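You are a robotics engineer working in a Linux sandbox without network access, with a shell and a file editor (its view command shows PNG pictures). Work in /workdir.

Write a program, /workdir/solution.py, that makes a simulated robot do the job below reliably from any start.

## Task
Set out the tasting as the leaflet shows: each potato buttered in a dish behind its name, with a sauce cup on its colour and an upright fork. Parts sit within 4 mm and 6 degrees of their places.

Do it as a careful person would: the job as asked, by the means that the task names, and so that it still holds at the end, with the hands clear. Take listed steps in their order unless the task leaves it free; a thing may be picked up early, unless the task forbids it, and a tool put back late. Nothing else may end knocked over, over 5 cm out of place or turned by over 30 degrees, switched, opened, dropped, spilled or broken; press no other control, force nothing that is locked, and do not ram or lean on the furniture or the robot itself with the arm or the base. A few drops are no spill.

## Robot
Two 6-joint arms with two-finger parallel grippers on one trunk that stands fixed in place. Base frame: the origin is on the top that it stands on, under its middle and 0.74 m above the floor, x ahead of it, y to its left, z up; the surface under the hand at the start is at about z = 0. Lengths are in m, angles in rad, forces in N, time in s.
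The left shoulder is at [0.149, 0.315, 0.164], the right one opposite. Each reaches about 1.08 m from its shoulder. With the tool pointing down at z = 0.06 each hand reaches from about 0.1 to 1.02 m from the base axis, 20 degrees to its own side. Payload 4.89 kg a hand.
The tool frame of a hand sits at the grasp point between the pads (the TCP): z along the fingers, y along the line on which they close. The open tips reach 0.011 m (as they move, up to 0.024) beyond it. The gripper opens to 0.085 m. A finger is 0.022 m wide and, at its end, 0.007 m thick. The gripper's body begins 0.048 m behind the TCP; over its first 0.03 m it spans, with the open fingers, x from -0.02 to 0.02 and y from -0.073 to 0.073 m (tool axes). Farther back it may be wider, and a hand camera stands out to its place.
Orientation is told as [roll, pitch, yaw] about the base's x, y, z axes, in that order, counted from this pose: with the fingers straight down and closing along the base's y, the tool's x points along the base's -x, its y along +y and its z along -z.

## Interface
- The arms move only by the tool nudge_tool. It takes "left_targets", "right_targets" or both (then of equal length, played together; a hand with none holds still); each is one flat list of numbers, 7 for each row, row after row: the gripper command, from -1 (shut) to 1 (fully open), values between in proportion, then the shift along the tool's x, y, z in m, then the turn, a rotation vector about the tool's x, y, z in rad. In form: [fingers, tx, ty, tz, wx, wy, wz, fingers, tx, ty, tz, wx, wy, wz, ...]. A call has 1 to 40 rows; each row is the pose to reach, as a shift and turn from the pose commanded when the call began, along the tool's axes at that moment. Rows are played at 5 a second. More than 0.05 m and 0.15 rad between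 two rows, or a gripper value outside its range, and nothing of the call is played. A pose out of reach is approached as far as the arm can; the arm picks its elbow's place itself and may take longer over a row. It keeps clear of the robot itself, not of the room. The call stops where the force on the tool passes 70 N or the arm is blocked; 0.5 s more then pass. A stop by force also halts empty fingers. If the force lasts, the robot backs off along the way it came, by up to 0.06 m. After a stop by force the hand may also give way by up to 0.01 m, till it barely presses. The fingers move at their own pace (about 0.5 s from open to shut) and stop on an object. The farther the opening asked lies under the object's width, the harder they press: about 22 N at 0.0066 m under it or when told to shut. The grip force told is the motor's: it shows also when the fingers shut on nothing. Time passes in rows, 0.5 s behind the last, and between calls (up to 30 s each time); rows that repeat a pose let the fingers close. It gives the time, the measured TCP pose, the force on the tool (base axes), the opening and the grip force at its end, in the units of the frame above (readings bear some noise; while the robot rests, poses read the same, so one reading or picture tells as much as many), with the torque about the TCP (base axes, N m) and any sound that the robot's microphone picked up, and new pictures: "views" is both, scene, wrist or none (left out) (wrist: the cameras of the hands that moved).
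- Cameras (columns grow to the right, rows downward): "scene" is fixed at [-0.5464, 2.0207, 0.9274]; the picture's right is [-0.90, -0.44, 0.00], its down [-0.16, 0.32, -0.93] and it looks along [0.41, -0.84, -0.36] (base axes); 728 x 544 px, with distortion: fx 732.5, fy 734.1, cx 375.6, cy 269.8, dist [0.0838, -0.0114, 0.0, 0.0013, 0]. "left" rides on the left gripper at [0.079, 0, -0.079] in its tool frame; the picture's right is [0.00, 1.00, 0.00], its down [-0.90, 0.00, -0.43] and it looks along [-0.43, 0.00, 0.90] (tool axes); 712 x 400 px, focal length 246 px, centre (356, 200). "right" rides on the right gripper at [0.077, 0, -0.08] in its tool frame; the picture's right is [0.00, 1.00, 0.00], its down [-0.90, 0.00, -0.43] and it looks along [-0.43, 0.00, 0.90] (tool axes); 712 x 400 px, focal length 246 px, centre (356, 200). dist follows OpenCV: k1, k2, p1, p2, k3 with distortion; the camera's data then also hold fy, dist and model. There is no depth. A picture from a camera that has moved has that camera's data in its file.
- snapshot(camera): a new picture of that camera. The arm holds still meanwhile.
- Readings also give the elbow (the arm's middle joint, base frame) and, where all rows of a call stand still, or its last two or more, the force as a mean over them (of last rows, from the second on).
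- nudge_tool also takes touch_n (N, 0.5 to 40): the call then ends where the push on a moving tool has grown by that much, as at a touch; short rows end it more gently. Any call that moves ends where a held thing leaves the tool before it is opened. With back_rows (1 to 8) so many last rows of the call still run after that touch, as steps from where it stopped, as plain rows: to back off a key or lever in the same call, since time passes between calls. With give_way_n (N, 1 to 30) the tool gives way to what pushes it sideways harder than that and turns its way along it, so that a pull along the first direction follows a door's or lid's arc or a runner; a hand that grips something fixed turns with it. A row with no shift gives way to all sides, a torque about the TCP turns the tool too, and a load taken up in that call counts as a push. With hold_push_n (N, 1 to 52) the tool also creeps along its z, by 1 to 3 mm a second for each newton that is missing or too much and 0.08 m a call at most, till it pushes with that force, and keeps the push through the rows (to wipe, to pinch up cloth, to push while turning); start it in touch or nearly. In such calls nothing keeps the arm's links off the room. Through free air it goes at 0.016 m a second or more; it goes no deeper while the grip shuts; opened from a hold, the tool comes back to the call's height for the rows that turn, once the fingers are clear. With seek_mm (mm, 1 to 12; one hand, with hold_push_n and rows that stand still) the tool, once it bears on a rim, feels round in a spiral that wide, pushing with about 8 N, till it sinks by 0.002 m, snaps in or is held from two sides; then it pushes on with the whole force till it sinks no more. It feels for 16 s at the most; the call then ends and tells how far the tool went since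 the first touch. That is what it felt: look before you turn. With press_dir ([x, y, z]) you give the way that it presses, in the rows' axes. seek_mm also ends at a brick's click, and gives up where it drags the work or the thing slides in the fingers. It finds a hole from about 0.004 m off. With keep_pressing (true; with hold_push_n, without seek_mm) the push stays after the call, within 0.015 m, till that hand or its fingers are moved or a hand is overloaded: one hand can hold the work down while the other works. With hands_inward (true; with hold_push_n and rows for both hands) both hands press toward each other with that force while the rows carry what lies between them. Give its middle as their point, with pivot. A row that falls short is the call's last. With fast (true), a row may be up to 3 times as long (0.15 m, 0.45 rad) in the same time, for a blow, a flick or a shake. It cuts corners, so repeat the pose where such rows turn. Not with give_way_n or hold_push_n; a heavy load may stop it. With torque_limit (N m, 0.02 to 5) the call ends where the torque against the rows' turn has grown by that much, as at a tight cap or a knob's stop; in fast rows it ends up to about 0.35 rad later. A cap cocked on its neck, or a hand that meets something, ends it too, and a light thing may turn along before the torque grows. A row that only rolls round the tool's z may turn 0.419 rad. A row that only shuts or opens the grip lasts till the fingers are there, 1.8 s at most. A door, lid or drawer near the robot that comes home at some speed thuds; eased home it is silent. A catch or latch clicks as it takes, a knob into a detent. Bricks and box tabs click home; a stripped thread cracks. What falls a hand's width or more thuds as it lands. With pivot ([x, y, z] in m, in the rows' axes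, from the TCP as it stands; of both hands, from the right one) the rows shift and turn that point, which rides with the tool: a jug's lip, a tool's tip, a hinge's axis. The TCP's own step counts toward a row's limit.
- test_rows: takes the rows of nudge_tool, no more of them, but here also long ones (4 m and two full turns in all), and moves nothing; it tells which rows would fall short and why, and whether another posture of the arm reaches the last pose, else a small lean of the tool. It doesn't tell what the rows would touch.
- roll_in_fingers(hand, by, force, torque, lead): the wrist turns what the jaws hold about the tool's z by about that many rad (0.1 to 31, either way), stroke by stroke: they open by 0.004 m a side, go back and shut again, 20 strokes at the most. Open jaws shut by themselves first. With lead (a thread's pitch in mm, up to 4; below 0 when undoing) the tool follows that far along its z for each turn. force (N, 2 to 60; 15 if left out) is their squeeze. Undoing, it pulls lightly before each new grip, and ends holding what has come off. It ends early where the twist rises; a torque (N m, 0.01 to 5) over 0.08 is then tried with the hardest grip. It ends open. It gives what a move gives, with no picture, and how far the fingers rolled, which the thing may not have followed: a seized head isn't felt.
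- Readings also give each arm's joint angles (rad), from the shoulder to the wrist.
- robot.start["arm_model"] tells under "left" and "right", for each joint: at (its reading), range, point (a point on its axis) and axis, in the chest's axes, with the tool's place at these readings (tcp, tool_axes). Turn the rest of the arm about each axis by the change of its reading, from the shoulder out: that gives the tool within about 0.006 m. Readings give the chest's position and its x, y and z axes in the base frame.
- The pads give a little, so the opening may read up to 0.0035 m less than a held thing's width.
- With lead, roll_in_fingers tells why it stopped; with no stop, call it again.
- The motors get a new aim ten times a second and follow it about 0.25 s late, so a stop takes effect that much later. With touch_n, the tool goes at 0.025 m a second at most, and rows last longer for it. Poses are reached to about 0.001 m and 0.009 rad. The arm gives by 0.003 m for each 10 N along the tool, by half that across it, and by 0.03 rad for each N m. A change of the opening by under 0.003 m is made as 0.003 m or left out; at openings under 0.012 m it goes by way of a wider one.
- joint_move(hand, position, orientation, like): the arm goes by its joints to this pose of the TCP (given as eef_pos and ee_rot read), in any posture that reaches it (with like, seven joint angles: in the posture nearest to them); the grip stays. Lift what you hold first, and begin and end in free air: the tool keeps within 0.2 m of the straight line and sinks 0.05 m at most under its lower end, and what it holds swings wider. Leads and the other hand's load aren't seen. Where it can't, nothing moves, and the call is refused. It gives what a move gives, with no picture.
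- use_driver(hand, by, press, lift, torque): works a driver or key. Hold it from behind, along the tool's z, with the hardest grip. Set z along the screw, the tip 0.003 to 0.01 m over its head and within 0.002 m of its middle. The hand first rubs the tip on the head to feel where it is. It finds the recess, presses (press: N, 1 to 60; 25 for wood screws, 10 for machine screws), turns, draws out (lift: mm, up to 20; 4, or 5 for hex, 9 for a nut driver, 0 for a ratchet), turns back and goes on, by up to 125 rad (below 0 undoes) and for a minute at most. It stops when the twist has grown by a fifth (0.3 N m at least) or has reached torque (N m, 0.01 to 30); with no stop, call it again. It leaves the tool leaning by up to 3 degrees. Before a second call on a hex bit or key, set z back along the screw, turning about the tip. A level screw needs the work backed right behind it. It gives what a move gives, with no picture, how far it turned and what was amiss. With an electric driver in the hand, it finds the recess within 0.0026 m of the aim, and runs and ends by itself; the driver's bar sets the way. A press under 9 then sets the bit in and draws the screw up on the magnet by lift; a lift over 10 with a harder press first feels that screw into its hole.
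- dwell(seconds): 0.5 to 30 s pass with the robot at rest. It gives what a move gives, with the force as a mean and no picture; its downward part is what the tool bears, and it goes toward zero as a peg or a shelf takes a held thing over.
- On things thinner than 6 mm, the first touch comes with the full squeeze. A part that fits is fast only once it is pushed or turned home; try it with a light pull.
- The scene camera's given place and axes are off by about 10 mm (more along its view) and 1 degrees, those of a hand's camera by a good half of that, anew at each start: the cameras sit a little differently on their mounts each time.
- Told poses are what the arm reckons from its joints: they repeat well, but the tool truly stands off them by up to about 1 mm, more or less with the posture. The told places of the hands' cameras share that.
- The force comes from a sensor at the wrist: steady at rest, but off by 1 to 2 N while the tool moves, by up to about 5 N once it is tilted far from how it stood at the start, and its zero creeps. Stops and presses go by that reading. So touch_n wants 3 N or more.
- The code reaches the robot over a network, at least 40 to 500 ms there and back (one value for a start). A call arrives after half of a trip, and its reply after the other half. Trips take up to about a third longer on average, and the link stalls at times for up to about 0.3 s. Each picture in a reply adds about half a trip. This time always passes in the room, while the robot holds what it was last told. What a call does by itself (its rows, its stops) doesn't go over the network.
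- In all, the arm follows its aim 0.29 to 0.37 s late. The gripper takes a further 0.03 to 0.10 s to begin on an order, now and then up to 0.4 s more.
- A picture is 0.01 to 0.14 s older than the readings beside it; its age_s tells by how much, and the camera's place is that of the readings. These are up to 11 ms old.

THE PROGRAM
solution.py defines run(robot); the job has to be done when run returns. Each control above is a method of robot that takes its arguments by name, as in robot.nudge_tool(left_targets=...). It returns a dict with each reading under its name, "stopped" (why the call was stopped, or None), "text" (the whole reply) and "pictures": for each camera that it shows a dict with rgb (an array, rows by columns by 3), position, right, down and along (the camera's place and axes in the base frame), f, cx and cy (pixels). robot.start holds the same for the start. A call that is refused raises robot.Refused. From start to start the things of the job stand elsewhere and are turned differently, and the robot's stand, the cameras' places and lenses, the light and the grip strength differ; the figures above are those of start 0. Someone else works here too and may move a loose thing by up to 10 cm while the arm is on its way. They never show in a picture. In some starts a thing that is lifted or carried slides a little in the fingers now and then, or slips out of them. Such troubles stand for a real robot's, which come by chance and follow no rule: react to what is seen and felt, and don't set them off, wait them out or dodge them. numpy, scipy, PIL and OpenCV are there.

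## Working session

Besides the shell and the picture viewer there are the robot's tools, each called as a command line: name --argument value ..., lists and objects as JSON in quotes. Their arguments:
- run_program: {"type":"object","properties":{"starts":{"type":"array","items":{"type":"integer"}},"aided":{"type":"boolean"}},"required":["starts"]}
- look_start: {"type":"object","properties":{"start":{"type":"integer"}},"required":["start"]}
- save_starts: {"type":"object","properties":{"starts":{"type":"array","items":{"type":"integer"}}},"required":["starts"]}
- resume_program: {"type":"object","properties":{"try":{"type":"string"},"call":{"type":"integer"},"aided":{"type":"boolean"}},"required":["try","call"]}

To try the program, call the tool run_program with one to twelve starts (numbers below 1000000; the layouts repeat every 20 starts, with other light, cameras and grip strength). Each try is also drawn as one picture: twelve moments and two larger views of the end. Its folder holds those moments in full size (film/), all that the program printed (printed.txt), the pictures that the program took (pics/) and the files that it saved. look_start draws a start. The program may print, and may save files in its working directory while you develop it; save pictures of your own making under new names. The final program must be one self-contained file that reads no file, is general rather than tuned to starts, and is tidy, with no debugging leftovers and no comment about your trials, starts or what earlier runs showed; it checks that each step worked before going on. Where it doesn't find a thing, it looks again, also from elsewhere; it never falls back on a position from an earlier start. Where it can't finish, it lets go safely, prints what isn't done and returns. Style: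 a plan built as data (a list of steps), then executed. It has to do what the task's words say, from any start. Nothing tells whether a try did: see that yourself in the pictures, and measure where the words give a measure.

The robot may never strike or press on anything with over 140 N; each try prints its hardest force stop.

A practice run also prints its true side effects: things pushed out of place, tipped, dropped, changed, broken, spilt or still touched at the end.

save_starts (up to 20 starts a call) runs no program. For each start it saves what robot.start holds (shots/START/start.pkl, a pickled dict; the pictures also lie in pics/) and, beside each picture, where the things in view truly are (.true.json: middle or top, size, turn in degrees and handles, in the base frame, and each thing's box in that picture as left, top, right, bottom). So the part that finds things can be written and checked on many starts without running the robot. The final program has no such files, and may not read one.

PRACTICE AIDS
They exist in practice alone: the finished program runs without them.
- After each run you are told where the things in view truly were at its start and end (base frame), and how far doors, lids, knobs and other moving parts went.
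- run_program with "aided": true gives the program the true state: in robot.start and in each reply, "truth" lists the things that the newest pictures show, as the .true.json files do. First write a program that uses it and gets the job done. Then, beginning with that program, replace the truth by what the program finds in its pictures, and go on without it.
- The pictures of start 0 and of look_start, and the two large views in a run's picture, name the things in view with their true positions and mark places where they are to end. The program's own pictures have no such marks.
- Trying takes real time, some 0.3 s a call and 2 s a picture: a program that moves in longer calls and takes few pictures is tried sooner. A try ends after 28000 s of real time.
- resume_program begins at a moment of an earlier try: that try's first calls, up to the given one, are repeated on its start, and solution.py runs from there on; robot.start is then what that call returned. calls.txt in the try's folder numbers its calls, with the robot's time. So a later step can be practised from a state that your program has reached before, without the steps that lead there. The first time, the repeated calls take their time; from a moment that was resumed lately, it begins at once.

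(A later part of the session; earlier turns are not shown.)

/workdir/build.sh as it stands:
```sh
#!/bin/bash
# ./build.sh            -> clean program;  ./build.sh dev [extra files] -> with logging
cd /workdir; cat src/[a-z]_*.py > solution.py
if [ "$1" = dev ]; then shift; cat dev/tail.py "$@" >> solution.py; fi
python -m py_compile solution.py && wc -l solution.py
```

```bash
cd /workdir && cat src/g_job.py src/h_plan.py; cat dev/tail.py
```

```text
# ---------------------------------------------------------------------------- the work

TRIES = 6
HOVER = 0.026
CARRY_Z = 0.048
# How a thing may shift and turn in the tool's axes as the pads take it, and if it slides.
CENTRING = (0.0002, 0.0005, 0.0002, 0.002, 0.002, 0.01)
SLIDING = (0.003, 0.0005, 0.003, 0.005, 0.1, 0.01)
HOLE_SEARCH = [(0, 0, 0), *ring(0.0025, 0.002, 0, count=6), *box((-0.005, 0.005), [0], [0])]
PARKING = {"left": tool_pose((0.36, 0.68, 0.28)), "right": tool_pose((0.42, -0.44, 0.28))}
FIRST_LOOKS = [gaze((0.33, y, BOARD_TOP), 0, 0.3, 0.3) for y in (0.0, 0.12, -0.12, 0.24)]
CALIBRATION_GAZES = ((0, -0.2, 0.24), (1.57, 0.3, 0.26), (0, 0.3, 0.2), (-1.57, 0.3, 0.26))


class Cook:
    def __init__(self, robot, seats):
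        self.arms = {side: Arm(robot, side) for side in PARKING}
        self.world = World(seats)

    # ------------------------------------------------------------------------ getting about

    def way_to(self, arm, pose):
        """A way over all that stands about and round the robot itself; None if there is none."""
        hand = hand_points(max(arm.asked, arm.opening))
        hub = np.array([0.4, 0.25 * arm.base[1], 0])
        detour = [shifted(end, hub - end[:3, 3] * (1, 1, 0)) for end in (arm.tool, pose)]
        for via in ([], detour[:1], detour):
            way = self.world.route(arm.unwound([arm.tool, *via, pose]), hand)
            if arm.reaches(*way):
                return way
        return None

    def travel(self, arm, pose, opening=WIDE_OPEN):
        arm.asked = opening
        way = self.way_to(arm, pose)
        if way is None:
            raise Trouble(f"the {arm.side} arm finds no way")
        arm.move(*way)

    def park(self, arm):
        if apart(arm.tool, PARKING[arm.side]) > 0.02:
            self.travel(arm, PARKING[arm.side])

    def use(self, side):
        """This side's arm, once the other is out of its way."""
        for arm in self.arms.values():
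            if arm.side != side:
                self.park(arm)
        return self.arms[side]

    def sides_for(self, point):
        """Both sides, the handier one for this point first."""
        return sorted(self.arms, key=lambda side: abs(self.arms[side].base[1] - point[1])
                      + 2 * abs(self.arms[side].tool[1, 3] - point[1]))

    def clear_hands(self):
        for arm in self.arms.values():
            self.park(arm)

    # ------------------------------------------------------------------------ looking

    def views_from(self, arm, poses):
        """Yields a picture from each of these poses that the arm can get to."""
        for pose in poses:
            way = self.way_to(arm, pose)
            if way:
                arm.move(*way)
                yield arm.look()

    def sight_board(self, arm, poses):
        """Yields each picture from these poses that shows the board, with the board in it."""
        for view in self.views_from(arm, poses):
            board = spot_board(view, view.free())
            if board is not None:
                yield view, board

    def find_board(self, arm):
        for sighting in self.sight_board(arm, FIRST_LOOKS):
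            return sighting
        raise Trouble("the board was not found")

    def calibrate_camera(self, side):
        world, arm = self.world, self.use(side)
        first = self.find_board(arm)
        middle = np.r_[first[1][:2, 3], BOARD_TOP]
        more = list(self.sight_board(arm, [gaze(middle, *how) for how in CALIBRATION_GAZES]))
        if len(more) < 3:
            raise Trouble("the board showed in too few pictures")
        views, boards = zip(first, *more)
        board = calibrate(views, boards)
        if min(board_agreement(view, board, view.free()) or 0 for view in views) < SURE:
            raise Trouble("the pictures of the board do not agree")
        arm.camera.white = white_of(views)
        if world.board is not None and same_place(board, world.board):
            arm.correct(world.board @ inverse(board))
        else:
            world.move_board(board)

    def look_round(self, arm, place):
        """Pictures of a place from three sides."""
        tilt = np.clip(0.3 + 3.5 * (0.33 - place[0]), -0.3, 1.0)
        return list(self.views_from(arm, [
            gaze((place[0], place[1] + aside, 0.02), 0, tilt + more_tilt, 0.26)
            for aside, more_tilt in ((-0.07, 0), (0, 0.3), (0.07, 0))]))

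    def survey(self, wanted, place):
        """Notes what there is round a place."""
        arm = self.use(self.sides_for(place)[0])
        arm.asked = WIDE_OPEN
        views = self.look_round(arm, place)
        if views:
            self.world.recognise(wanted, views, place)
            self.world.align_forks()

    def find(self, things, near):
        """Looks round near a point, then all over the table, till these things are found."""
        world = self.world
        elsewhere = apply(world.board, box((-0.1, 0.07), (-0.4, -0.2, 0, 0.2, 0.4), [0]))
        for place in [near, *sorted(elsewhere, key=lambda p: np.linalg.norm(p - near))]:
            self.survey(things, place)
            if not any(thing.lost for thing in things):
                return
        raise Hopeless("not found: " + ", ".join(str(thing) for thing in things if thing.lost))

    def survey_pan(self, beside, kinds):
        world = self.world
        self.find([thing for thing in world.things if thing.kind in kinds],
                  np.r_[world.board[:2, 3] + (-0.02, beside), 0])

    # ------------------------------------------------------------------------ handling

    def part_for(self, seat):
        """The thing that belongs in a seat: of like ones, the nearest to the board."""
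        world = self.world
        for thing in world.things:
            if thing.seat == seat:
                return thing
        spare = [thing for thing in world.things if thing.seat is None
                 and (thing.kind, thing.colour) == (seat.kind, seat.colour)]
        thing = min(spare, key=lambda t: np.inf if t.lost else apart(t.pose, world.board))
        thing.seat = seat
        return thing

    def load(self, thing):
        """A thing, and all that rides on it."""
        return [thing] + [other for other in self.world.others(thing)
                          if apart(other.pose, thing.pose) < 0.012
                          and other.middle[2] > thing.middle[2]]

    def choose_grasp(self, thing):
        world, kind = self.world, thing.kind
        seat, load = thing.seat.pose(world.board), self.load(thing)

        def fits(grasp, pick, put):
            wide, released = grasp.opening + 2 * grasp.margin, grasp.width + RELEASE
            return (kind.bulk.distance(apply(grasp.hold, HAND_BACK)) > 0.004
                    and world.gap(apply(pick, hand_points(wide)), load) > 0
                    and world.gap(apply(put, hand_points(released)), load) > 0)

        for side in self.sides_for(thing.middle):
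            arm = self.arms[side]
            options = ((grasp, thing.pose @ grasp.hold, seat @ grasp.spin @ grasp.hold)
                       for grasp in grasps(thing))
            options = (option for option in options
                       if all(map(arm.suits, option[1:])) and fits(*option))
            for grasp, pick, put in itertools.islice(options, 40):
                self.use(side)
                way = self.way_to(arm, raised(pick, headroom(kind)))
                if way and arm.reaches(*way, pick, *self.way_with(arm, thing, grasp), put,
                                       raised(put, headroom(kind))):
                    return arm, grasp
        raise Trouble(f"there is no way to take {thing}")

    def approach(self, arm, thing, grasp, neighbours):
        """Brings the open fingers above a thing, and looks whether all is as it was."""
        world = self.world
        self.travel(arm, raised(thing.pose @ grasp.hold, headroom(thing.kind)), grasp.opening)
        view = arm.look()
        if not world.track(thing, [view]):
            raise Trouble(f"{thing} is not where it was")
        if world.review(neighbours, [view]):
            raise Trouble(f"something near {thing} is not where it was")

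    def take(self, arm, thing, grasp):
        """Brings the fingers down round a thing, centres them on it and closes them."""
        if arm.feel_to(thing.pose @ grasp.hold, 0.016, 4) > 0.004:
            thing.blocked.append(grasp)
            raise Trouble(f"the hand met something on its way down to {thing}")
        if not self.world.track(thing, [arm.look()]):
            raise Trouble(f"{thing} is not between the fingers")
        arm.move(thing.pose @ grasp.hold, speed=0.02)
        (arm.pinch if thing.kind.soft else arm.clamp)(grasp.width)
        if not arm.holds(grasp.width):
            raise Trouble(f"the fingers got no hold of {thing}")

    def way_with(self, arm, thing, grasp):
        """The hand's way up with a thing and along its lane to just above its seat."""
        world, kind = self.world, thing.kind
        seat = thing.seat.pose(frame())
        from_y = np.clip(apply(inverse(world.board), thing.middle)[1], -0.19, 0.19)
        lane = [frame((kind.lane_x, y, CARRY_Z)) for y in (from_y, seat[1, 3])]
        if abs(from_y - seat[1, 3]) < 0.04:
            lane = []
        stations = [raised(thing.pose @ grasp.hold, max(CARRY_Z - thing.points[:, 2].min(), 0.02))]
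        stations += [world.board @ pose @ grasp.spin @ grasp.hold
                     for pose in (*lane, raised(seat, HOVER))]
        points = np.vstack([hand_points(grasp.width), apply(inverse(grasp.hold), kind.bulk.points)])
        return stations[:1] + world.route(arm.unwound(stations), points, self.load(thing))

    def carry(self, arm, thing, grasp):
        """Takes a held thing to just above its seat; tells whether it got there."""
        lift, *way = self.way_with(arm, thing, grasp)
        arrived = arm.advance(lift, speed=0.03) and arm.advance(*way, speed=0.12)
        self.follow_hand(arm, thing, grasp)
        return arrived

    def follow_hand(self, arm, thing, grasp):
        """Notes where the hand has taken a thing, and makes sure that it still holds it."""
        motion = arm.tool @ inverse(thing.pose @ grasp.hold)
        for carried in self.load(thing):
            carried.pose = motion @ carried.pose
        if not arm.holds(grasp.width):
            raise Trouble(f"{thing} slipped out of the fingers")

    def check_hold(self, thing, grasp, view):
        """Notes how a thing sits in the fingers: only centred by them, unless seen to have slid."""
        def fitted(guess, spreads):
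            return self.world.refined(thing, guess, [(view, view.free())], spreads, view.tool)

        def extent(pose):
            pixels = view.project(apply(pose, thing.kind.bulk.points))
            return np.r_[pixels.min(0), pixels.max(0)]

        score, pose = fitted(thing.pose, CENTRING)
        slid_score, slid = max(
            (fitted(raised(shifted(thing.pose, view.tool[:3, 0] * along), up), SLIDING)
             for along in (0, -0.004, 0.004) for up in (0, -0.004, -0.008)), key=itemgetter(0))
        if (slid_score > score + 0.15 and abs(extent(slid) - extent(pose)).max() > 3.5
                and slid[2, 3] < pose[2, 3] + 0.003):
            score, pose = slid_score, slid
        if score > SURE + 0.1:
            thing.pose, grasp.hold = pose, inverse(pose) @ view.tool

    def lower(self, arm, thing, grasp):
        """Lets a held thing down; a fork feels about for its hole. Tells whether it went in."""
        put = raised(thing.seat.pose(self.world.board) @ grasp.spin @ grasp.hold, 0.0004)
        if thing.kind is not FORK:
            arm.move(raised(put, 0.014), speed=0.04)
            arm.feel_to(put, 0.005, 3)
            return True
        for offset in apply(upright(0, 0, 0, heading_of(put)), HOLE_SEARCH):
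            arm.move(raised(arm.tool, 0.005), raised(shifted(put, offset), HOVER), speed=0.04)
            if arm.feel_to(shifted(put, offset), 0.005, 8) < 0.012 or not arm.holds(grasp.width):
                return True
        return False

    def deliver(self, arm, thing, grasp):
        """Brings a held thing into its seat, looking for the board again if it has moved."""
        for _ in range(3):
            if self.carry(arm, thing, grasp):
                view = arm.look()
                self.check_hold(thing, grasp, view)
                if not self.world.board_seems_moved(view) and self.lower(arm, thing, grasp):
                    return
                self.world.follow_board(self.look_round(arm, self.world.board[:3, 3]))
                self.follow_hand(arm, thing, grasp)
        self.carry(arm, thing, grasp)
        arm.feel_to(raised(arm.tool, -thing.points[:, 2].min()), 0.005, 3)
        raise Trouble(f"{thing} did not go into its place and was put down")

    def let_go(self, arm, thing, grasp):
        if arm.opening < grasp.width + RELEASE / 2:
            arm.set_fingers(grasp.width + RELEASE)
        arm.move(raised(arm.tool, headroom(thing.kind)), speed=0.08)

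    def transfer(self, thing, neighbours):
        """One try at taking a thing from where it is to its seat."""
        world = self.world
        arm, grasp = self.choose_grasp(thing)
        self.approach(arm, thing, grasp, neighbours)
        if world.seated(thing):
            return
        try:
            self.take(arm, thing, grasp)
            self.deliver(arm, thing, grasp)
        finally:
            self.let_go(arm, thing, grasp)
        for carried in self.load(thing):
            carried.pose = (carried.seat or thing.seat).pose(world.board)
        if not (world.track(thing, [arm.look()]) and world.seated(thing)):
            raise Trouble(f"{thing} is not seen in its place")

    def set_out(self, seat):
        world = self.world
        if seat.support and not world.filled(seat.support):
            raise Hopeless(f"{seat.support} is missing")
        thing = self.part_for(seat)
        neighbours = []
        if thing.lost:
            self.find([thing], world.board[:3, 3] if thing.pose is None else thing.middle)
        else:
            neighbours = [other for other in world.others(thing)
                          if other.seat is None and apart(other.pose, thing.pose) < 0.15]
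        try:
            if not world.seated(thing):
                self.transfer(thing, neighbours)
        except Trouble:
            thing.lost = True
            raise

    def inspect(self):
        """Looks the whole board over, so that what is out of place is known."""
        for x in (0.08, -0.02):
            self.survey([], apply(self.world.board, (x, 0, 0)))


# ---------------------------------------------------------------------------- the plan


@dataclass(frozen=True)
class Step:
    title: str
    action: object
    arguments: tuple = ()
    vital: bool = False     # nothing more can be set out without it


# The leaflet's order. Each row is filled so that little is carried over what is in place.
LEFTWARD, RIGHTWARD = (3, 2, 1, 0), (0, 1, 2, 3)
ROWS = ((DISH, LEFTWARD), (POTATO, RIGHTWARD), (BUTTER, RIGHTWARD), (CUP, LEFTWARD),
        (FORK, LEFTWARD))
SEATS = [Seat(kind, column) for kind, columns in ROWS for column in columns]

PLAN = [
    Step("calibrating the right camera", Cook.calibrate_camera, ("right",), vital=True),
    Step("surveying the right pan", Cook.survey_pan, (-0.37, (POTATO, BUTTER, FORK))),
    Step("calibrating the left camera", Cook.calibrate_camera, ("left",), vital=True),
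    Step("surveying the left pan", Cook.survey_pan, (0.35, (DISH, CUP))),
    *[Step(f"setting out {seat}", Cook.set_out, (seat,)) for seat in SEATS],
    Step("checking the board", Cook.inspect),
    *[Step(f"putting right {seat}", Cook.set_out, (seat,)) for seat in SEATS],
]
ENDING = Step("clearing the hands", Cook.clear_hands)


def perform(cook, step):
    """Tries a step till it works; tells whether it did."""
    for _ in range(TRIES):
        try:
            step.action(cook, *step.arguments)
            return True
        except Trouble as trouble:
            print(f"{step.title}: {trouble}")
            if isinstance(trouble, Hopeless):
                break
    return False


def run(robot):
    cook = Cook(robot, SEATS)
    for step in PLAN:
        if not perform(cook, step) and step.vital:
            break
    undone = [str(seat) for seat in SEATS if not cook.world.filled(seat)]
    if not perform(cook, ENDING):
        undone.append(ENDING.title)
    print("Not done: " + "; ".join(undone) if undone else "The tasting is set out.")


# ======================================================================= DEV ONLY
import pickle as _pk, time as _time, builtins as _bi, traceback as _tb
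np.set_printoptions(precision=1, suppress=True, linewidth=200)
_out = open('out.txt', 'w'); _D = dict(views=[], truth={}, clock=0, calls=0, states=[])
def _say(*a): _bi.print(*a, file=_out, flush=True)
def print(*a): _bi.print(*a); _say('!!', *a)
def _p(P): return f"{P[:3,3]*1000} yaw {np.degrees(yaw_of(P)):.1f} lean {np.degrees(lean_of(P)):.1f}"
def _name(t): return {DISH:'oval dish',BUTTER:'butter cube',FORK:'tasting fork',POTATO:f'baked {t.colour} potato',CUP:f'{t.colour} sauce cup'}[t.kind]
def _err(t):
    T = [x for x in _D.get('last') or [] if x['name'] == _name(t)]
    if not T or t.pose is None: return ''
    x = min(T, key=lambda x: np.linalg.norm(x['centre'] - t.middle))
    return f"| err {(t.middle - x['centre'])*1000} {(np.degrees(yaw_of(t.pose)) - x['yaw'] + 45) % 90 - 45:.1f} tilt {x['tilt']}"
class _Robot:
    def __init__(s, r): s.r = r; s.start = r.start; s.Refused = r.Refused
    def __getattr__(s, name):
        def call(**kw):
            o = getattr(s.r, name)(**kw); _D['calls'] += 1
            if o.get('truth'): _D['last'] = o['truth']
            if name == 'nudge_tool':
                side = 'left' if 'left_targets' in kw else 'right'; rows = kw[side + '_targets']
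                extra = [l for l in o['text'].split('\n') if 'sound' in l.lower() or 'heard' in l.lower() or 'thud' in l.lower()]
                _say(f"   #{_D['calls']} t{o['clock']} {side[0]} n{len(rows)//7} {np.array(o[side+'_eef_pos'])*1000} {o[side+'_ee_rot']} ask {(rows[0]+1)*42.5:.1f} op {o[side+'_opening']*1000:.1f}/{o[side+'_grasp_force']} F{o[side+'_ft_force']}", (o['stopped'] or '')[:100], *extra)
            if name == 'test_rows' and 'fall' in o['text']: _say('   test', o['text'][:140])
            return o
        return call
def _wrap(cls, name, after=None, before=None):
    f = getattr(cls, name)
    def g(s, *a, **k):
        b = before(s, *a, **k) if before else None
        t = _time.process_time(); r = f(s, *a, **k); _D['dt'] = _time.process_time() - t
        if after: after(r, b, s, *a, **k)
        return r
    setattr(cls, name, g)
def _state():
    w = _D['cook'].world
    return dict(board=w.board, things=[(t.pose, t.lost, t.seat and SEATS.index(t.seat)) for t in w.things], rack=w.fixtures.get(RACK), leaflet=w.fixtures.get(LEAFLET),
                cams={k: (a.camera.mount, a.camera.white) for k, a in _D['cook'].arms.items()})
def _look(v, b, arm):
    v.n = len(_D['views']); cv2.imwrite(f'v{v.n:03d}.png', (v.rgb[..., ::-1] * 255).round().astype(np.uint8))
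    _D['views'].append(dict(side=arm.side, told=v.told, tool=v.tool, opening=v.opening, truth=_D.get('last'), call=_D['calls'], **_state()))
    _say(f'  view {v.n}')
_wrap(Arm, 'look', _look)
_wrap(World, 'refined', lambda r, b, *a, **k: _D.setdefault('scores', []).append(round(float(r[0]), 2)))
def _b(s, thing, *a, **k): _D['scores'] = []; return thing.pose
def _track(r, old, w, thing, views, *a, **k):
    m = w.misplacement(thing) if thing.seat else (1, 0)
    _say(f"  track {thing} {'ok' if r else 'LOST'} {_D['scores']} moved {(thing.pose-old)[:3,3]*1000}", f"SEAT {m[0]*1000:.1f}mm {np.degrees(m[1]):.1f}deg" if m[0] < .02 else '', _err(thing))
_wrap(World, 'track', _track, _b)
_wrap(World, 'candidates', lambda r, b, w, thing, *a, **k: _say(f"  cand {thing} {_D['dt']:.1f}s", *dict.fromkeys(f"{s:.2f}@{p[0,3]*100:.0f},{p[1,3]*100:.0f}" for s, p in sorted(r, key=lambda i: -i[0]) if s > .35)))
_wrap(World, 'recognise', lambda r, b, w, *a, **k: [_say(f"  found {t} {_p(t.pose)}", _err(t)) for t in b if not t.lost], lambda w, *a, **k: [t for t in w.things if t.lost])
_wrap(World, 'move_board', lambda r, b, w, B: _say('  board', _p(B), [(x['centre'], x['yaw']) for x in _D.get('last') or [] if 'board' in x['name']]))
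_wrap(Cook, 'choose_grasp', lambda r, b, c, thing: _say(f"  grasp {r[0].side} cost {r[1].cost:.2f} tilt {slope_of(r[1].hold):.2f} side {np.degrees(np.arctan2(-r[1].hold[0,1], r[1].hold[1,1])):.0f} spin {np.degrees(yaw_of(r[1].spin)):.0f} w {r[1].width:.4f} open {r[1].opening:.4f} {_D['dt']:.1f}s"))
def _hold(r, old, c, thing, grasp, view):
    _say(f"  hold unmoved {agreement(thing.kind.body, thing.colour, old, view, view.free()):.2f} {_D['scores']} slid {(inverse(old) @ thing.pose)[:3,3]*1000} {np.degrees(turn_of(inverse(old) @ thing.pose))}", _err(thing))
    w = c.world; free = view.free([t.points for t in w.others()])
    B = fit_board(w.board, [(view, free)], [0.001, 0.001, 0, 0, 0, 0.003], (4, 3, 2))
    _say(f"  boardfit n {len(board_marks(view, B, free)[0])} {board_agreement(view, B, free) or 0:.2f} {(thing.seat.pose(B) - thing.seat.pose(w.board))[:2,3]*1000}")
_wrap(Cook, 'check_hold', _hold, _b)
_wrap(Cook, '__init__', lambda r, b, c, *a: _D.update(cook=c))
_perform = perform
def perform(cook, step, *a):
    _say('==', step.title); return _perform(cook, step, *a)
_run = run
def run(robot):
    try: _run(_Robot(robot))
    except Exception: print(_tb.format_exc())
    finally:
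        _pk.dump(_D['views'], open('views.pkl', 'wb')); w = _D['cook'].world
        _say('FINAL', *[f"{t.kind.name[0]}{t.seat.column}:{w.misplacement(t)[0]*1000:.1f}/{np.degrees(w.misplacement(t)[1]):.1f}{'?' if t.lost else ''}" for t in w.things if t.seat and t.pose is not None])
```

```bash
cd /workdir && ./build.sh dev
```

```text
1583 solution.py
```

run_program --starts '[52,34,35,37,18,19]' --aided true

```text
start 52: the program ran to its end; ended at 1072 s after 536 calls; force stops 0; side effects: none; picture: runs/021_start52/film.png
truly, at the start (base frame, m): tasting board middle [0.32, 0.029, 0.012], turned -91.0 degrees; oval dish middle [0.263, 0.282, 0.013], turned -88.0 degrees; baked russet potato middle [0.413, -0.284, 0.021], turned 3.0 degrees; butter cube middle [0.261, -0.444, 0.013], turned -88.0 degrees; orange sauce cup middle [0.295, 0.452, 0.021], turned -90.0 degrees; tasting fork middle [0.201, -0.274, 0.055], turned -91.0 degrees; oval dish middle [0.263, 0.372, 0.013], turned -93.0 degrees; baked red potato middle [0.301, -0.282, 0.021], turned -4.0 degrees; butter cube middle [0.317, -0.445, 0.013], turned -95.0 degrees; white sauce cup middle [0.439, 0.452, 0.021], turned -90.0 degrees; oval dish middle [0.399, 0.282, 0.013], turned -91.0 degrees; baked gold potato middle [0.412, -0.366, 0.021], turned 1.0 degrees; butter cube middle [0.373, -0.446, 0.013], turned -90.0 degrees; green sauce cup middle [0.223, 0.452, 0.021], turned -90.0 degrees; oval dish middle [0.399, 0.372, 0.013], turned -88.0 degrees; baked purple potato middle [0.299, -0.364, 0.021], turned -6.0 degrees
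truly, at the end (base frame, m): tasting board middle [0.32, 0.029, 0.012], turned -91.0 degrees; oval dish middle [0.343, -0.097, 0.029], turned -90.0 degrees; baked russet potato middle [0.347, 0.155, 0.042], turned -1.0 degrees; orange sauce cup middle [0.263, 0.157, 0.033], turned -91.0 degrees; tasting fork middle [0.415, -0.099, 0.055], turned -91.0 degrees; oval dish middle [0.346, 0.07, 0.029], turned -91.0 degrees; baked red potato middle [0.347, 0.071, 0.042], turned -2.0 degrees; butter cube middle [0.347, 0.155, 0.062], turned -91.0 degrees; white sauce cup middle [0.261, 0.073, 0.033], turned -92.0 degrees; tasting fork middle [0.416, -0.015, 0.055], turned -91.0 degrees; oval dish middle [0.344, -0.014, 0.029], turned -92.0 degrees; baked gold potato middle [0.345, -0.013, 0.042], turned -3.0 degrees; butter cube middle [0.345, -0.012, 0.062], turned -91.0 degrees; green sauce cup middle [0.259, -0.011, 0.033], turned -92.0 degrees; tasting fork middle [0.418, 0.069, 0.055], turned -91.0 degrees; oval dish middle [0.348, 0.155, 0.029], turned -92.0 degrees
setting out the potato at RUSSET: the russet potato slipped out of the fingers
setting out the potato at PURPLE: the purple potato is not where it was
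The tasting is set out.

start 34: the program ran to its end; ended at 954 s after 457 calls; force stops 0; side effects: none; picture: runs/021_start34/film.png
truly, at the start (base frame, m): tasting board middle [0.343, 0.022, 0.012], turned -95.0 degrees; oval dish middle [0.248, 0.327, 0.013], turned -93.0 degrees; baked russet potato middle [0.426, -0.284, 0.021], turned 2.0 degrees; orange sauce cup middle [0.295, 0.494, 0.021], turned -95.0 degrees; tasting fork middle [0.214, -0.269, 0.055], turned -92.0 degrees; oval dish middle [0.256, 0.417, 0.013], turned -98.0 degrees; white sauce cup middle [0.439, 0.481, 0.021], turned -95.0 degrees; tasting fork middle [0.213, -0.313, 0.055], turned -92.0 degrees; oval dish middle [0.384, 0.315, 0.013], turned -96.0 degrees; baked gold potato middle [0.423, -0.366, 0.021], turned 0.0 degrees; green sauce cup middle [0.224, 0.5, 0.021], turned -95.0 degrees; tasting fork middle [0.211, -0.357, 0.055], turned -92.0 degrees; oval dish middle [0.392, 0.405, 0.013], turned -93.0 degrees; butter cube middle [0.439, -0.447, 0.013], turned -87.0 degrees; pink sauce cup middle [0.367, 0.488, 0.021], turned -95.0 degrees; tasting fork middle [0.209, -0.401, 0.055], turned -92.0 degrees
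truly, at the end (base frame, m): tasting board middle [0.343, 0.022, 0.012], turned -95.0 degrees; oval dish middle [0.364, -0.023, 0.029], turned -95.0 degrees; baked russet potato middle [0.378, 0.145, 0.042], turned -4.0 degrees; orange sauce cup middle [0.295, 0.153, 0.033], turned -99.0 degrees; tasting fork middle [0.429, -0.112, 0.055], turned -96.0 degrees; oval dish middle [0.38, 0.145, 0.029], turned -95.0 degrees; baked red potato middle [0.372, 0.061, 0.042], turned -5.0 degrees; butter cube middle [0.378, 0.145, 0.062], turned -95.0 degrees; white sauce cup middle [0.287, 0.069, 0.033], turned -101.0 degrees; tasting fork middle [0.436, -0.029, 0.055], turned -95.0 degrees; oval dish middle [0.357, -0.106, 0.029], turned -95.0 degrees; baked gold potato middle [0.365, -0.022, 0.042], turned -5.0 degrees; butter cube middle [0.364, -0.023, 0.062], turned -95.0 degrees; green sauce cup middle [0.28, -0.015, 0.033], turned -98.0 degrees; tasting fork middle [0.443, 0.055, 0.055], turned -95.0 degrees; oval dish middle [0.373, 0.061, 0.029], turned -95.0 degrees
The tasting is set out.

start 35: the program ran to its end; ended at 925 s after 468 calls; force stops 0; side effects: none; picture: runs/021_start35/film.png
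truly, at the start (base frame, m): tasting board middle [0.345, 0.022, 0.012], turned -91.0 degrees; oval dish middle [0.271, 0.328, 0.013], turned -88.0 degrees; baked russet potato middle [0.404, -0.273, 0.021], turned 10.0 degrees; butter cube middle [0.274, -0.451, 0.013], turned -81.0 degrees; orange sauce cup middle [0.303, 0.498, 0.021], turned -90.0 degrees; tasting fork middle [0.192, -0.29, 0.055], turned -84.0 degrees; oval dish middle [0.271, 0.418, 0.013], turned -93.0 degrees; baked red potato middle [0.292, -0.285, 0.021], turned 3.0 degrees; butter cube middle [0.329, -0.445, 0.013], turned -88.0 degrees; white sauce cup middle [0.447, 0.498, 0.021], turned -90.0 degrees; tasting fork middle [0.197, -0.334, 0.055], turned -84.0 degrees; oval dish middle [0.407, 0.328, 0.013], turned -91.0 degrees; baked gold potato middle [0.413, -0.354, 0.021], turned 8.0 degrees; butter cube middle [0.385, -0.438, 0.013], turned -83.0 degrees; green sauce cup middle [0.231, 0.498, 0.021], turned -90.0 degrees; tasting fork middle [0.202, -0.377, 0.055], turned -84.0 degrees
truly, at the end (base frame, m): tasting board middle [0.345, 0.022, 0.012], turned -91.0 degrees; oval dish middle [0.37, -0.02, 0.029], turned -91.0 degrees; baked russet potato middle [0.372, 0.148, 0.042], turned 0.0 degrees; butter cube middle [0.367, -0.104, 0.062], turned -91.0 degrees; orange sauce cup middle [0.287, 0.15, 0.033], turned -90.0 degrees; tasting fork middle [0.439, -0.106, 0.055], turned -92.0 degrees; oval dish middle [0.372, 0.148, 0.029], turned -90.0 degrees; baked red potato middle [0.372, 0.063, 0.042], turned 0.0 degrees; butter cube middle [0.369, -0.02, 0.062], turned -91.0 degrees; white sauce cup middle [0.286, 0.065, 0.033], turned -92.0 degrees; tasting fork middle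 [0.441, -0.022, 0.055], turned -90.0 degrees; oval dish middle [0.368, -0.105, 0.029], turned -91.0 degrees; baked gold potato middle [0.369, -0.02, 0.042], turned -2.0 degrees; butter cube middle [0.372, 0.147, 0.062], turned -91.0 degrees; green sauce cup middle [0.284, -0.019, 0.033], turned -89.0 degrees; tasting fork middle [0.442, 0.062, 0.055], turned 91.0 degrees
The tasting is set out.

start 37: the program ran to its end; ended at 923 s after 486 calls; force stops 0; side effects: none; picture: runs/021_start37/film.png
truly, at the start (base frame, m): tasting board middle [0.328, 0.012, 0.012], turned -89.0 degrees; oval dish middle [0.289, 0.304, 0.013], turned -85.0 degrees; baked russet potato middle [0.407, -0.251, 0.021], turned 6.0 degrees; butter cube middle [0.264, -0.42, 0.013], turned -85.0 degrees; orange sauce cup middle [0.311, 0.476, 0.021], turned -87.0 degrees; tasting fork middle [0.195, -0.253, 0.055], turned -88.0 degrees; oval dish middle [0.284, 0.394, 0.013], turned -90.0 degrees; baked red potato middle [0.295, -0.255, 0.021], turned -1.0 degrees; butter cube middle [0.32, -0.418, 0.013], turned -92.0 degrees; white sauce cup middle [0.454, 0.485, 0.021], turned -87.0 degrees; tasting fork middle [0.197, -0.297, 0.055], turned -88.0 degrees; oval dish middle [0.425, 0.313, 0.013], turned -88.0 degrees; baked gold potato middle [0.41, -0.333, 0.021], turned 4.0 degrees; butter cube middle [0.376, -0.415, 0.013], turned -87.0 degrees; tasting fork middle [0.198, -0.341, 0.055], turned -88.0 degrees; oval dish middle [0.419, 0.402, 0.013], turned -85.0 degrees
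truly, at the end (base frame, m): tasting board middle [0.328, 0.013, 0.012], turned -89.0 degrees; oval dish middle [0.355, -0.114, 0.029], turned -90.0 degrees; baked russet potato middle [0.351, 0.14, 0.042], turned 1.0 degrees; butter cube middle [0.353, -0.028, 0.062], turned -89.0 degrees; orange sauce cup middle [0.266, 0.138, 0.033], turned -86.0 degrees; tasting fork middle [0.426, -0.113, 0.055], turned -89.0 degrees; oval dish middle [0.353, 0.054, 0.029], turned -90.0 degrees; baked red potato middle [0.352, 0.056, 0.042], turned 1.0 degrees; butter cube middle [0.351, 0.14, 0.062], turned -89.0 degrees; white sauce cup middle [0.267, 0.054, 0.033], turned -85.0 degrees; tasting fork middle [0.425, -0.028, 0.055], turned -90.0 degrees; oval dish middle [0.354, -0.029, 0.029], turned -89.0 degrees; baked gold potato middle [0.354, -0.029, 0.042], turned 1.0 degrees; butter cube middle [0.352, 0.056, 0.062], turned -89.0 degrees; green sauce cup middle [0.268, -0.03, 0.033], turned -84.0 degrees; tasting fork middle [0.424, 0.056, 0.055], turned -89.0 degrees
setting out the dish at PURPLE: the white dish is not between the fingers
The tasting is set out.

start 18: the program ran to its end; ended at 969 s after 640 calls; force stops 0; side effects: none; picture: runs/021_start18/film.png
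truly, at the start (base frame, m): tasting board middle [0.324, 0.118, 0.012], turned -90.0 degrees; oval dish middle [0.266, 0.424, 0.013], turned -86.0 degrees; baked russet potato middle [0.433, -0.174, 0.021], turned 2.0 degrees; butter cube middle [0.277, -0.331, 0.013], turned -89.0 degrees; orange sauce cup middle [0.292, 0.595, 0.021], turned -88.0 degrees; tasting fork middle [0.221, -0.16, 0.055], turned -92.0 degrees; oval dish middle [0.263, 0.513, 0.013], turned -91.0 degrees; baked red potato middle [0.321, -0.17, 0.021], turned -5.0 degrees; butter cube middle [0.333, -0.333, 0.013], turned -96.0 degrees; white sauce cup middle [0.436, 0.6, 0.021], turned -88.0 degrees; tasting fork middle [0.219, -0.204, 0.055], turned -92.0 degrees; oval dish middle [0.402, 0.428, 0.013], turned -89.0 degrees; baked gold potato middle [0.43, -0.256, 0.021], turned 0.0 degrees; butter cube middle [0.389, -0.335, 0.013], turned -91.0 degrees; green sauce cup middle [0.22, 0.592, 0.021], turned -88.0 degrees; tasting fork middle [0.218, -0.248, 0.055], turned -92.0 degrees
truly, at the end (base frame, m): tasting board middle [0.324, 0.118, 0.012], turned -90.0 degrees; oval dish middle [0.349, -0.008, 0.029], turned -90.0 degrees; baked russet potato middle [0.347, 0.244, 0.042], turned 1.0 degrees; butter cube middle [0.349, 0.16, 0.062], turned -89.0 degrees; orange sauce cup middle [0.262, 0.242, 0.033], turned -88.0 degrees; tasting fork middle [0.421, -0.008, 0.055], turned -90.0 degrees; oval dish middle [0.348, 0.16, 0.029], turned -90.0 degrees; baked red potato middle [0.349, 0.159, 0.042], turned 1.0 degrees; butter cube middle [0.347, 0.244, 0.062], turned -89.0 degrees; white sauce cup middle [0.263, 0.159, 0.033], turned -87.0 degrees; tasting fork middle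 [0.421, 0.076, 0.055], turned -90.0 degrees; oval dish middle [0.349, 0.076, 0.029], turned -89.0 degrees; baked gold potato middle [0.349, 0.076, 0.042], turned 0.0 degrees; butter cube middle [0.35, 0.076, 0.062], turned -89.0 degrees; green sauce cup middle [0.264, 0.075, 0.033], turned -87.0 degrees; tasting fork middle [0.42, 0.161, 0.055], turned -89.0 degrees
setting out the fork at PURPLE: the brown fork is not seen in its place
The tasting is set out.

start 19: the program ran to its end; ended at 867 s after 462 calls; force stops 0; side effects: none; picture: runs/021_start19/film.png
truly, at the start (base frame, m): tasting board middle [0.335, 0.025, 0.012], turned -93.0 degrees; oval dish middle [0.263, 0.282, 0.013], turned -88.0 degrees; baked russet potato middle [0.445, -0.285, 0.021], turned -2.0 degrees; butter cube middle [0.279, -0.432, 0.013], turned -93.0 degrees; orange sauce cup middle [0.295, 0.452, 0.021], turned -90.0 degrees; tasting fork middle [0.234, -0.257, 0.055], turned -96.0 degrees; oval dish middle [0.263, 0.372, 0.013], turned -93.0 degrees; baked red potato middle [0.333, -0.274, 0.021], turned -9.0 degrees; butter cube middle [0.335, -0.438, 0.013], turned -100.0 degrees; white sauce cup middle [0.439, 0.452, 0.021], turned -90.0 degrees; tasting fork middle [0.23, -0.301, 0.055], turned -96.0 degrees; oval dish middle [0.399, 0.282, 0.013], turned -91.0 degrees; baked gold potato middle [0.436, -0.367, 0.021], turned -4.0 degrees; butter cube middle [0.391, -0.443, 0.013], turned -95.0 degrees; green sauce cup middle [0.223, 0.452, 0.021], turned -90.0 degrees; tasting fork middle [0.225, -0.345, 0.055], turned -96.0 degrees
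truly, at the end (base frame, m): tasting board middle [0.335, 0.025, 0.012], turned -93.0 degrees; oval dish middle [0.358, -0.018, 0.029], turned -92.0 degrees; baked russet potato middle [0.365, 0.149, 0.042], turned -2.0 degrees; butter cube middle [0.366, 0.149, 0.062], turned -93.0 degrees; orange sauce cup middle [0.281, 0.153, 0.033], turned -93.0 degrees; tasting fork middle [0.425, -0.106, 0.055], turned -92.0 degrees; oval dish middle [0.367, 0.15, 0.029], turned -93.0 degrees; baked red potato middle [0.362, 0.066, 0.042], turned -2.0 degrees; white sauce cup middle [0.277, 0.069, 0.033], turned -92.0 degrees; tasting fork middle [0.429, -0.022, 0.055], turned -92.0 degrees; oval dish middle [0.354, -0.103, 0.029], turned -93.0 degrees; baked gold potato middle [0.36, -0.019, 0.042], turned -5.0 degrees; butter cube middle [0.358, -0.019, 0.062], turned -93.0 degrees; green sauce cup middle [0.273, -0.014, 0.033], turned -94.0 degrees; tasting fork middle [0.434, 0.062, 0.055], turned -92.0 degrees; oval dish middle [0.362, 0.066, 0.029], turned -93.0 degrees
setting out the potato at GOLD: the gold potato is not where it was
The tasting is set out.
```

```bash
cd /workdir; for d in runs/021_*; do echo $d; tail -1 $d/out.txt; done; grep -n "potato at RUSSET" runs/021_start52/out.txt; awk '/== setting out the potato at RUSSET/,/== setting out the potato at RED/' runs/021_start52/out.txt | cut -c1-220
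```

```text
runs/021_start18
FINAL d3:1.2/2.2 d1:0.5/2.7 d0:0.7/0.6 d2:0.8/0.2 p0:0.5/1.0 p1:1.2/0.2 p2:0.8/1.3 p3:0.7/0.3 b2:1.2/0.4 b0:0.1/0.1 b1:0.9/0.8 b3:0.7/0.2 s3:0.9/0.0 s2:0.3/0.0 s1:0.6/0.0 s0:0.6/0.0 f2:0.2/0.0 f1:0.3/0.0 f0:0.1/0.0 f3:0.4/0.0
runs/021_start19
FINAL d0:1.0/0.0 d2:0.8/1.7 d1:0.2/1.3 d3:0.7/1.9 p0:0.7/0.1 p1:0.5/0.6 p2:2.0/2.3 p3:0.7/0.1 b1:0.5/0.2 b2:0.6/0.4 b0:0.3/0.0 b3:1.0/0.8 s3:1.5/0.0 s2:0.5/0.0 s1:0.2/0.0 s0:0.5/0.0 f3:0.5/0.0 f2:0.2/0.0 f0:0.6/0.0 f1:0.3/0.0
runs/021_start34
FINAL d0:1.1/0.3 d1:1.5/0.0 d3:0.9/0.7 d2:0.6/0.1 p0:0.2/1.1 p1:0.9/0.5 p2:1.3/0.2 p3:1.9/0.1 b0:0.7/0.7 b1:0.4/0.2 b2:0.3/0.8 b3:0.9/0.6 s3:0.4/0.0 s2:0.8/0.0 s1:0.4/0.0 s0:1.5/0.0 f3:0.7/0.0 f2:0.9/0.0 f0:0.7/0.0 f1:0.1/0.0
runs/021_start35
FINAL d0:0.2/0.9 d1:0.1/0.3 d2:1.2/0.6 d3:1.1/1.0 p0:0.5/0.8 p1:1.9/0.9 p2:0.9/1.1 p3:1.7/1.1 b0:0.3/0.1 b3:0.3/0.5 b2:0.9/0.0 b1:0.3/0.3 s3:0.5/0.0 s2:0.1/0.0 s1:1.0/0.0 s0:1.2/0.0 f0:0.4/0.0 f3:0.3/0.0 f1:0.6/0.0 f2:0.2/0.0
runs/021_start37
FINAL d1:1.7/0.0 d0:0.6/0.2 d3:0.2/0.9 d2:0.5/1.2 p0:1.1/0.6 p1:1.2/0.9 p2:0.5/0.0 p3:0.6/0.3 b0:1.6/0.3 b3:1.9/0.0 b1:1.3/0.1 b2:1.4/0.7 s3:0.5/0.0 s2:0.3/0.0 s1:0.7/0.0 s0:0.8/0.0 f3:0.9/0.0 f1:0.3/0.0 f0:0.6/0.0 f2:0.6/0.0
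runs/021_start52
FINAL d1:1.4/0.2 d3:0.6/1.2 d2:0.5/0.7 d0:0.4/0.4 p0:0.5/1.7 p1:1.6/0.6 p2:1.2/1.5 p3:1.2/0.6 b0:0.4/0.5 b1:1.0/0.5 b2:1.7/0.2 b3:1.1/0.4 s3:1.0/0.0 s2:0.6/0.0 s1:0.9/0.0 s0:1.5/0.0 f3:0.9/0.0 f2:0.3/0.0 f0:1.1/0.0 f1:0.7/0.0
164:== setting out the potato at RUSSET
187:!! setting out the potato at RUSSET: the russet potato slipped out of the fingers
704:== putting right the potato at RUSSET
== setting out the potato at RUSSET
   #126 t246.6 l n21 [364.6 678.5 279.6] [0.0, -0.002, -0.012] ask 85.0 op 85.2/0.0 F[0.1, 0.1, -0.4] 
  grasp right cost 0.01 tilt 0.15 side -0 spin 0 w 0.0434 open 0.0594 0.3s
   #130 t251.5 r n11 [ 415.5 -282.2  101.6] [0.004, 0.148, 0.047] ask 59.4 op 59.2/0.2 F[-0.1, 0.3, -0.1] 
  view 32
  track the russet potato ok [0.95, 0.95] moved [-1.  0.  0.]  | err [-0.6  1.4  0.5] -0.2 tilt 0
  track the gold potato ok [0.83, 0.83] moved [-1.4  0.1  0. ]  | err [-1.5  1.6  0.4] 0.3 tilt 0
   #132 t257.4 r n20 [ 415.3 -283.3   41.3] [-0.009, 0.153, 0.045] ask 59.4 op 59.2/0.0 F[0.4, 0.2, 0.4] 
  view 33
  track the russet potato ok [0.83, 0.83] moved [-0.2  0.1  0. ]  | err [-0.8  1.5  0.5] 0.4 tilt 0
   #134 t259.6 r n2 [ 414.8 -282.4   41. ] [0.005, 0.148, 0.068] ask 59.4 op 59.2/0.0 F[0.5, 0.2, -0.2] 
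   #135 t261.0 r n1 [ 414.9 -282.4   41.1] [0.005, 0.148, 0.068] ask 44.5 op 45.2/0.3 F[0.5, -0.3, 0.0] 
   #136 t262.9 r n1 [ 414.9 -282.5   41.2] [0.005, 0.148, 0.068] ask 43.1 op 42.8/1.1 F[0.3, 0.1, 0.4] 
   #137 t264.1 r n1 [ 414.9 -282.5   41.1] [0.005, 0.148, 0.068] ask 47.7 op 48.0/0.1 F[0.3, 0.2, 0.3] 
   #138 t265.9 r n1 [ 414.9 -282.5   41.1] [0.005, 0.148, 0.068] ask 44.2 op 44.8/0.0 F[0.4, 0.2, -0.1] 
   #139 t267.7 r n1 [ 414.9 -282.5   41.2] [0.004, 0.148, 0.068] ask 42.7 op 42.8/1.4 F[0.0, 0.2, 0.0] 
   #140 t269.2 r n1 [ 414.9 -282.5   41.1] [0.004, 0.148, 0.068] ask 47.4 op 47.6/0.0 F[0.1, 0.0, -0.1] 
   #141 t271.0 r n1 [ 415.7 -281.9   41.4] [0.004, 0.148, 0.068] ask 43.9 op 43.6/0.3 F[0.3, -0.1, 0.5] 
   #142 t272.8 r n1 [ 415.1 -282.2   41.6] [0.004, 0.148, 0.068] ask 41.5 op 42.0/2.7 F[-0.1, -0.3, 0.5] 
   #143 t275.8 r n9 [ 414.8 -282.5   85.4] [0.0, 0.153, 0.058] ask 41.5 op 42.0/2.7 F[0.1, 0.3, -0.7] 
   #144 t277.6 r n33 [ 346.  -233.4   85.2] [0.0, 0.141, 0.031] ask 41.5 op 40.8/0.0 F[0.3, -0.6, 0.0] stopped in row 5 (right hand): the held thing left the tool; the commanded pose is now the measured 
   #145 t279.0 r n1 [ 345.7 -233.2   85.2] [0.0, 0.141, 0.031] ask 49.4 op 49.6/0.1 F[0.1, -0.2, 0.0] 
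   #146 t281.0 r n5 [ 345.5 -233.2  145. ] [0.0, 0.141, 0.031] ask 49.4 op 49.6/0.0 F[-0.1, -0.1, -0.2] 
!! setting out the potato at RUSSET: the russet potato slipped out of the fingers
   #148 t283.7 r n6 [ 386.6 -304.   183.7] [0.0, 0.25, 0.001] ask 85.0 op 85.2/0.1 F[-0.4, 0.9, -0.1] 
  view 34
   #151 t287.0 r n6 [ 433.8 -232.7  162.7] [-0.004, 0.555, -0.002] ask 85.0 op 85.2/0.0 F[-0.7, 0.0, 0.2] 
  view 35
   #154 t290.3 r n6 [ 386.6 -163.7  184. ] [0.005, 0.251, 0.002] ask 85.0 op 85.2/0.1 F[0.0, -0.3, 0.0] 
  view 36
  track the white dish ok [0.89, 0.89, 0.89, 0.89] moved [0.3 0.1 0. ] SEAT 0.6mm 1.2deg | err [-0.4  0.9 -0.8] 0.1 tilt 0
  track the white dish ok [0.82, 0.82, 0.82, 0.82] moved [0.6 0.4 0. ] SEAT 0.2mm 0.4deg | err [-0.3  1.5 -0.8] 0.6 tilt 0
  track the red potato ok [0.94, 0.94, 0.94, 0.94] moved [-0.2 -0.1  0. ]  | err [-0.1  1.3  0.8] -0.2 tilt 0
  track the gold potato ok [0.91, 0.91, 0.91, 0.91] moved [ 0.8 -0.   0. ]  | err [-0.7  1.6  0.4] 0.4 tilt 0
  track the purple potato ok [0.9, 0.9, 0.9, 0.9] moved [-0.4  0.   0. ]  
  track the yellow butter cube ok [0.91, 0.91, 0.91, 0.91] moved [-0.2 -0.3  0. ]  | err [ 0.2  0.7 -1. ] -0.4 tilt 0
  track the yellow butter cube ok [0.89, 0.89, 0.89, 0.89] moved [-0.2 -0.1  0. ]  | err [ 0.2  0.7 -1. ] -0.9 tilt 0
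  track the yellow butter cube ok [0.88, 0.88, 0.88, 0.88] moved [-0.1 -0.2  0. ]  | err [ 0.4  1.  -0.7] 0.5 tilt 0
  track the yellow butter cube ok [0.89, 0.89, 0.89, 0.89] moved [-0.2 -0.   0. ]  | err [56.5 -0.  -0.7] 4.5 tilt 0
  cand the russet potato 11.2s 0.96@39,-26 0.50@20,-29 0.47@20,-29 0.45@57,-18 0.43@20,-39 0.39@20,-27 0.39@55,-19
  found the russet potato [ 385.4 -264.     3.8] yaw 5.0 lean 0.0 | err [0.4 1.  0.3] 0.0 tilt 0
  grasp right cost 0.03 tilt 0.15 side -0 spin 0 w 0.0434 open 0.0594 0.2s
   #159 t307.9 r n8 [ 387.9 -264.4  101.4] [-0.002, 0.15, 0.084] ask 59.4 op 59.2/0.1 F[0.0, 0.0, 0.5] 
  view 37
  track the russet potato ok [0.92, 0.92] moved [-0.4  0.2  0. ]  | err [-0.   1.2  0.3] 0.4 tilt 0
   #161 t313.7 r n20 [ 387.4 -263.6   41.1] [-0.002, 0.15, 0.093] ask 59.4 op 59.2/0.1 F[0.2, 0.2, 0.2] 
  view 38
  track the russet potato ok [0.76, 0.76] moved [-0.7 -0.1  0. ]  | err [-0.7  1.   0.3] 0.2 tilt 0
   #163 t315.9 r n2 [ 387.4 -263.6   41.2] [-0.002, 0.15, 0.093] ask 59.4 op 59.2/0.1 F[0.1, -0.1, 0.1] 
   #164 t317.4 r n1 [ 387.4 -263.7   41.2] [-0.002, 0.15, 0.093] ask 44.5 op 44.4/0.4 F[0.4, -0.3, 0.6] 
   #165 t319.2 r n1 [ 387.4 -263.7   41.3] [-0.002, 0.15, 0.093] ask 42.3 op 42.4/1.8 F[0.6, 0.0, 0.6] 
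   #166 t320.6 r n1 [ 387.4 -263.7   41.2] [-0.002, 0.15, 0.093] ask 47.7 op 48.4/0.1 F[0.2, 0.4, 0.3] 
   #167 t322.1 r n1 [ 387.4 -263.7   41.2] [-0.002, 0.15, 0.093] ask 44.2 op 44.4/0.1 F[0.2, 0.0, 0.4] 
   #168 t323.9 r n1 [ 387.4 -263.7   41.2] [-0.002, 0.15, 0.093] ask 42.3 op 42.4/1.5 F[0.3, 0.1, 0.5] 
   #169 t325.3 r n1 [ 387.4 -263.7   41.2] [-0.002, 0.15, 0.093] ask 47.4 op 47.2/0.0 F[0.2, 0.3, 0.2] 
   #170 t327.1 r n1 [ 387.4 -263.7   41.2] [-0.002, 0.15, 0.093] ask 43.9 op 44.4/0.0 F[0.3, 0.3, 0.3] 
   #171 t328.9 r n1 [ 387.3 -263.7   41.2] [-0.002, 0.152, 0.093] ask 42.3 op 42.4/2.1 F[0.2, 0.3, 0.8] 
   #172 t331.9 r n9 [ 386.4 -262.9   85.5] [0.007, 0.151, 0.094] ask 42.3 op 42.4/2.5 F[-0.3, 0.1, -1.4] 
   #173 t339.3 r n32 [350.3 154.5  86.5] [0.0, 0.146, -0.023] ask 42.3 op 42.4/2.4 F[-0.2, -0.2, -1.2] 
  view 39
  hold unmoved 0.55 [0.77, 0.87, 0.74, 0.65, 0.76, 0.86, 0.74, 0.6, 0.44, 0.39] slid [-0.   0.9  0. ] [ 0.  -0.   0.1] | err [-0.3  1.5 -0.4] -0.3 tilt 0
  boardfit n 103 0.99 [-0.2  0.1]
   #175 t341.7 r n3 [348.7 154.7  76.8] [-0.003, 0.153, -0.014] ask 42.3 op 42.4/1.9 F[-0.2, 0.3, -0.5] 
   #176 t346.0 r n16 [349.4 155.2  62.1] [-0.003, 0.154, -0.023] ask 42.3 op 42.4/1.8 F[-0.1, 0.1, 0.0] 
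   #177 t347.4 r n1 [349.3 155.1  62.1] [0.0, 0.147, -0.023] ask 49.4 op 49.2/0.0 F[0.1, -0.1, 0.1] 
   #178 t349.4 r n5 [349.6 155.3 121.7] [0.002, 0.147, -0.023] ask 49.4 op 49.2/0.1 F[-0.1, -0.1, -0.1] 
  view 40
  track the russet potato ok [0.89, 0.89] moved [-0.3  0.4  0. ] SEAT 0.5mm 0.5deg | err [-0.7  1.   0. ] -0.6 tilt 0
== setting out the potato at RED
```

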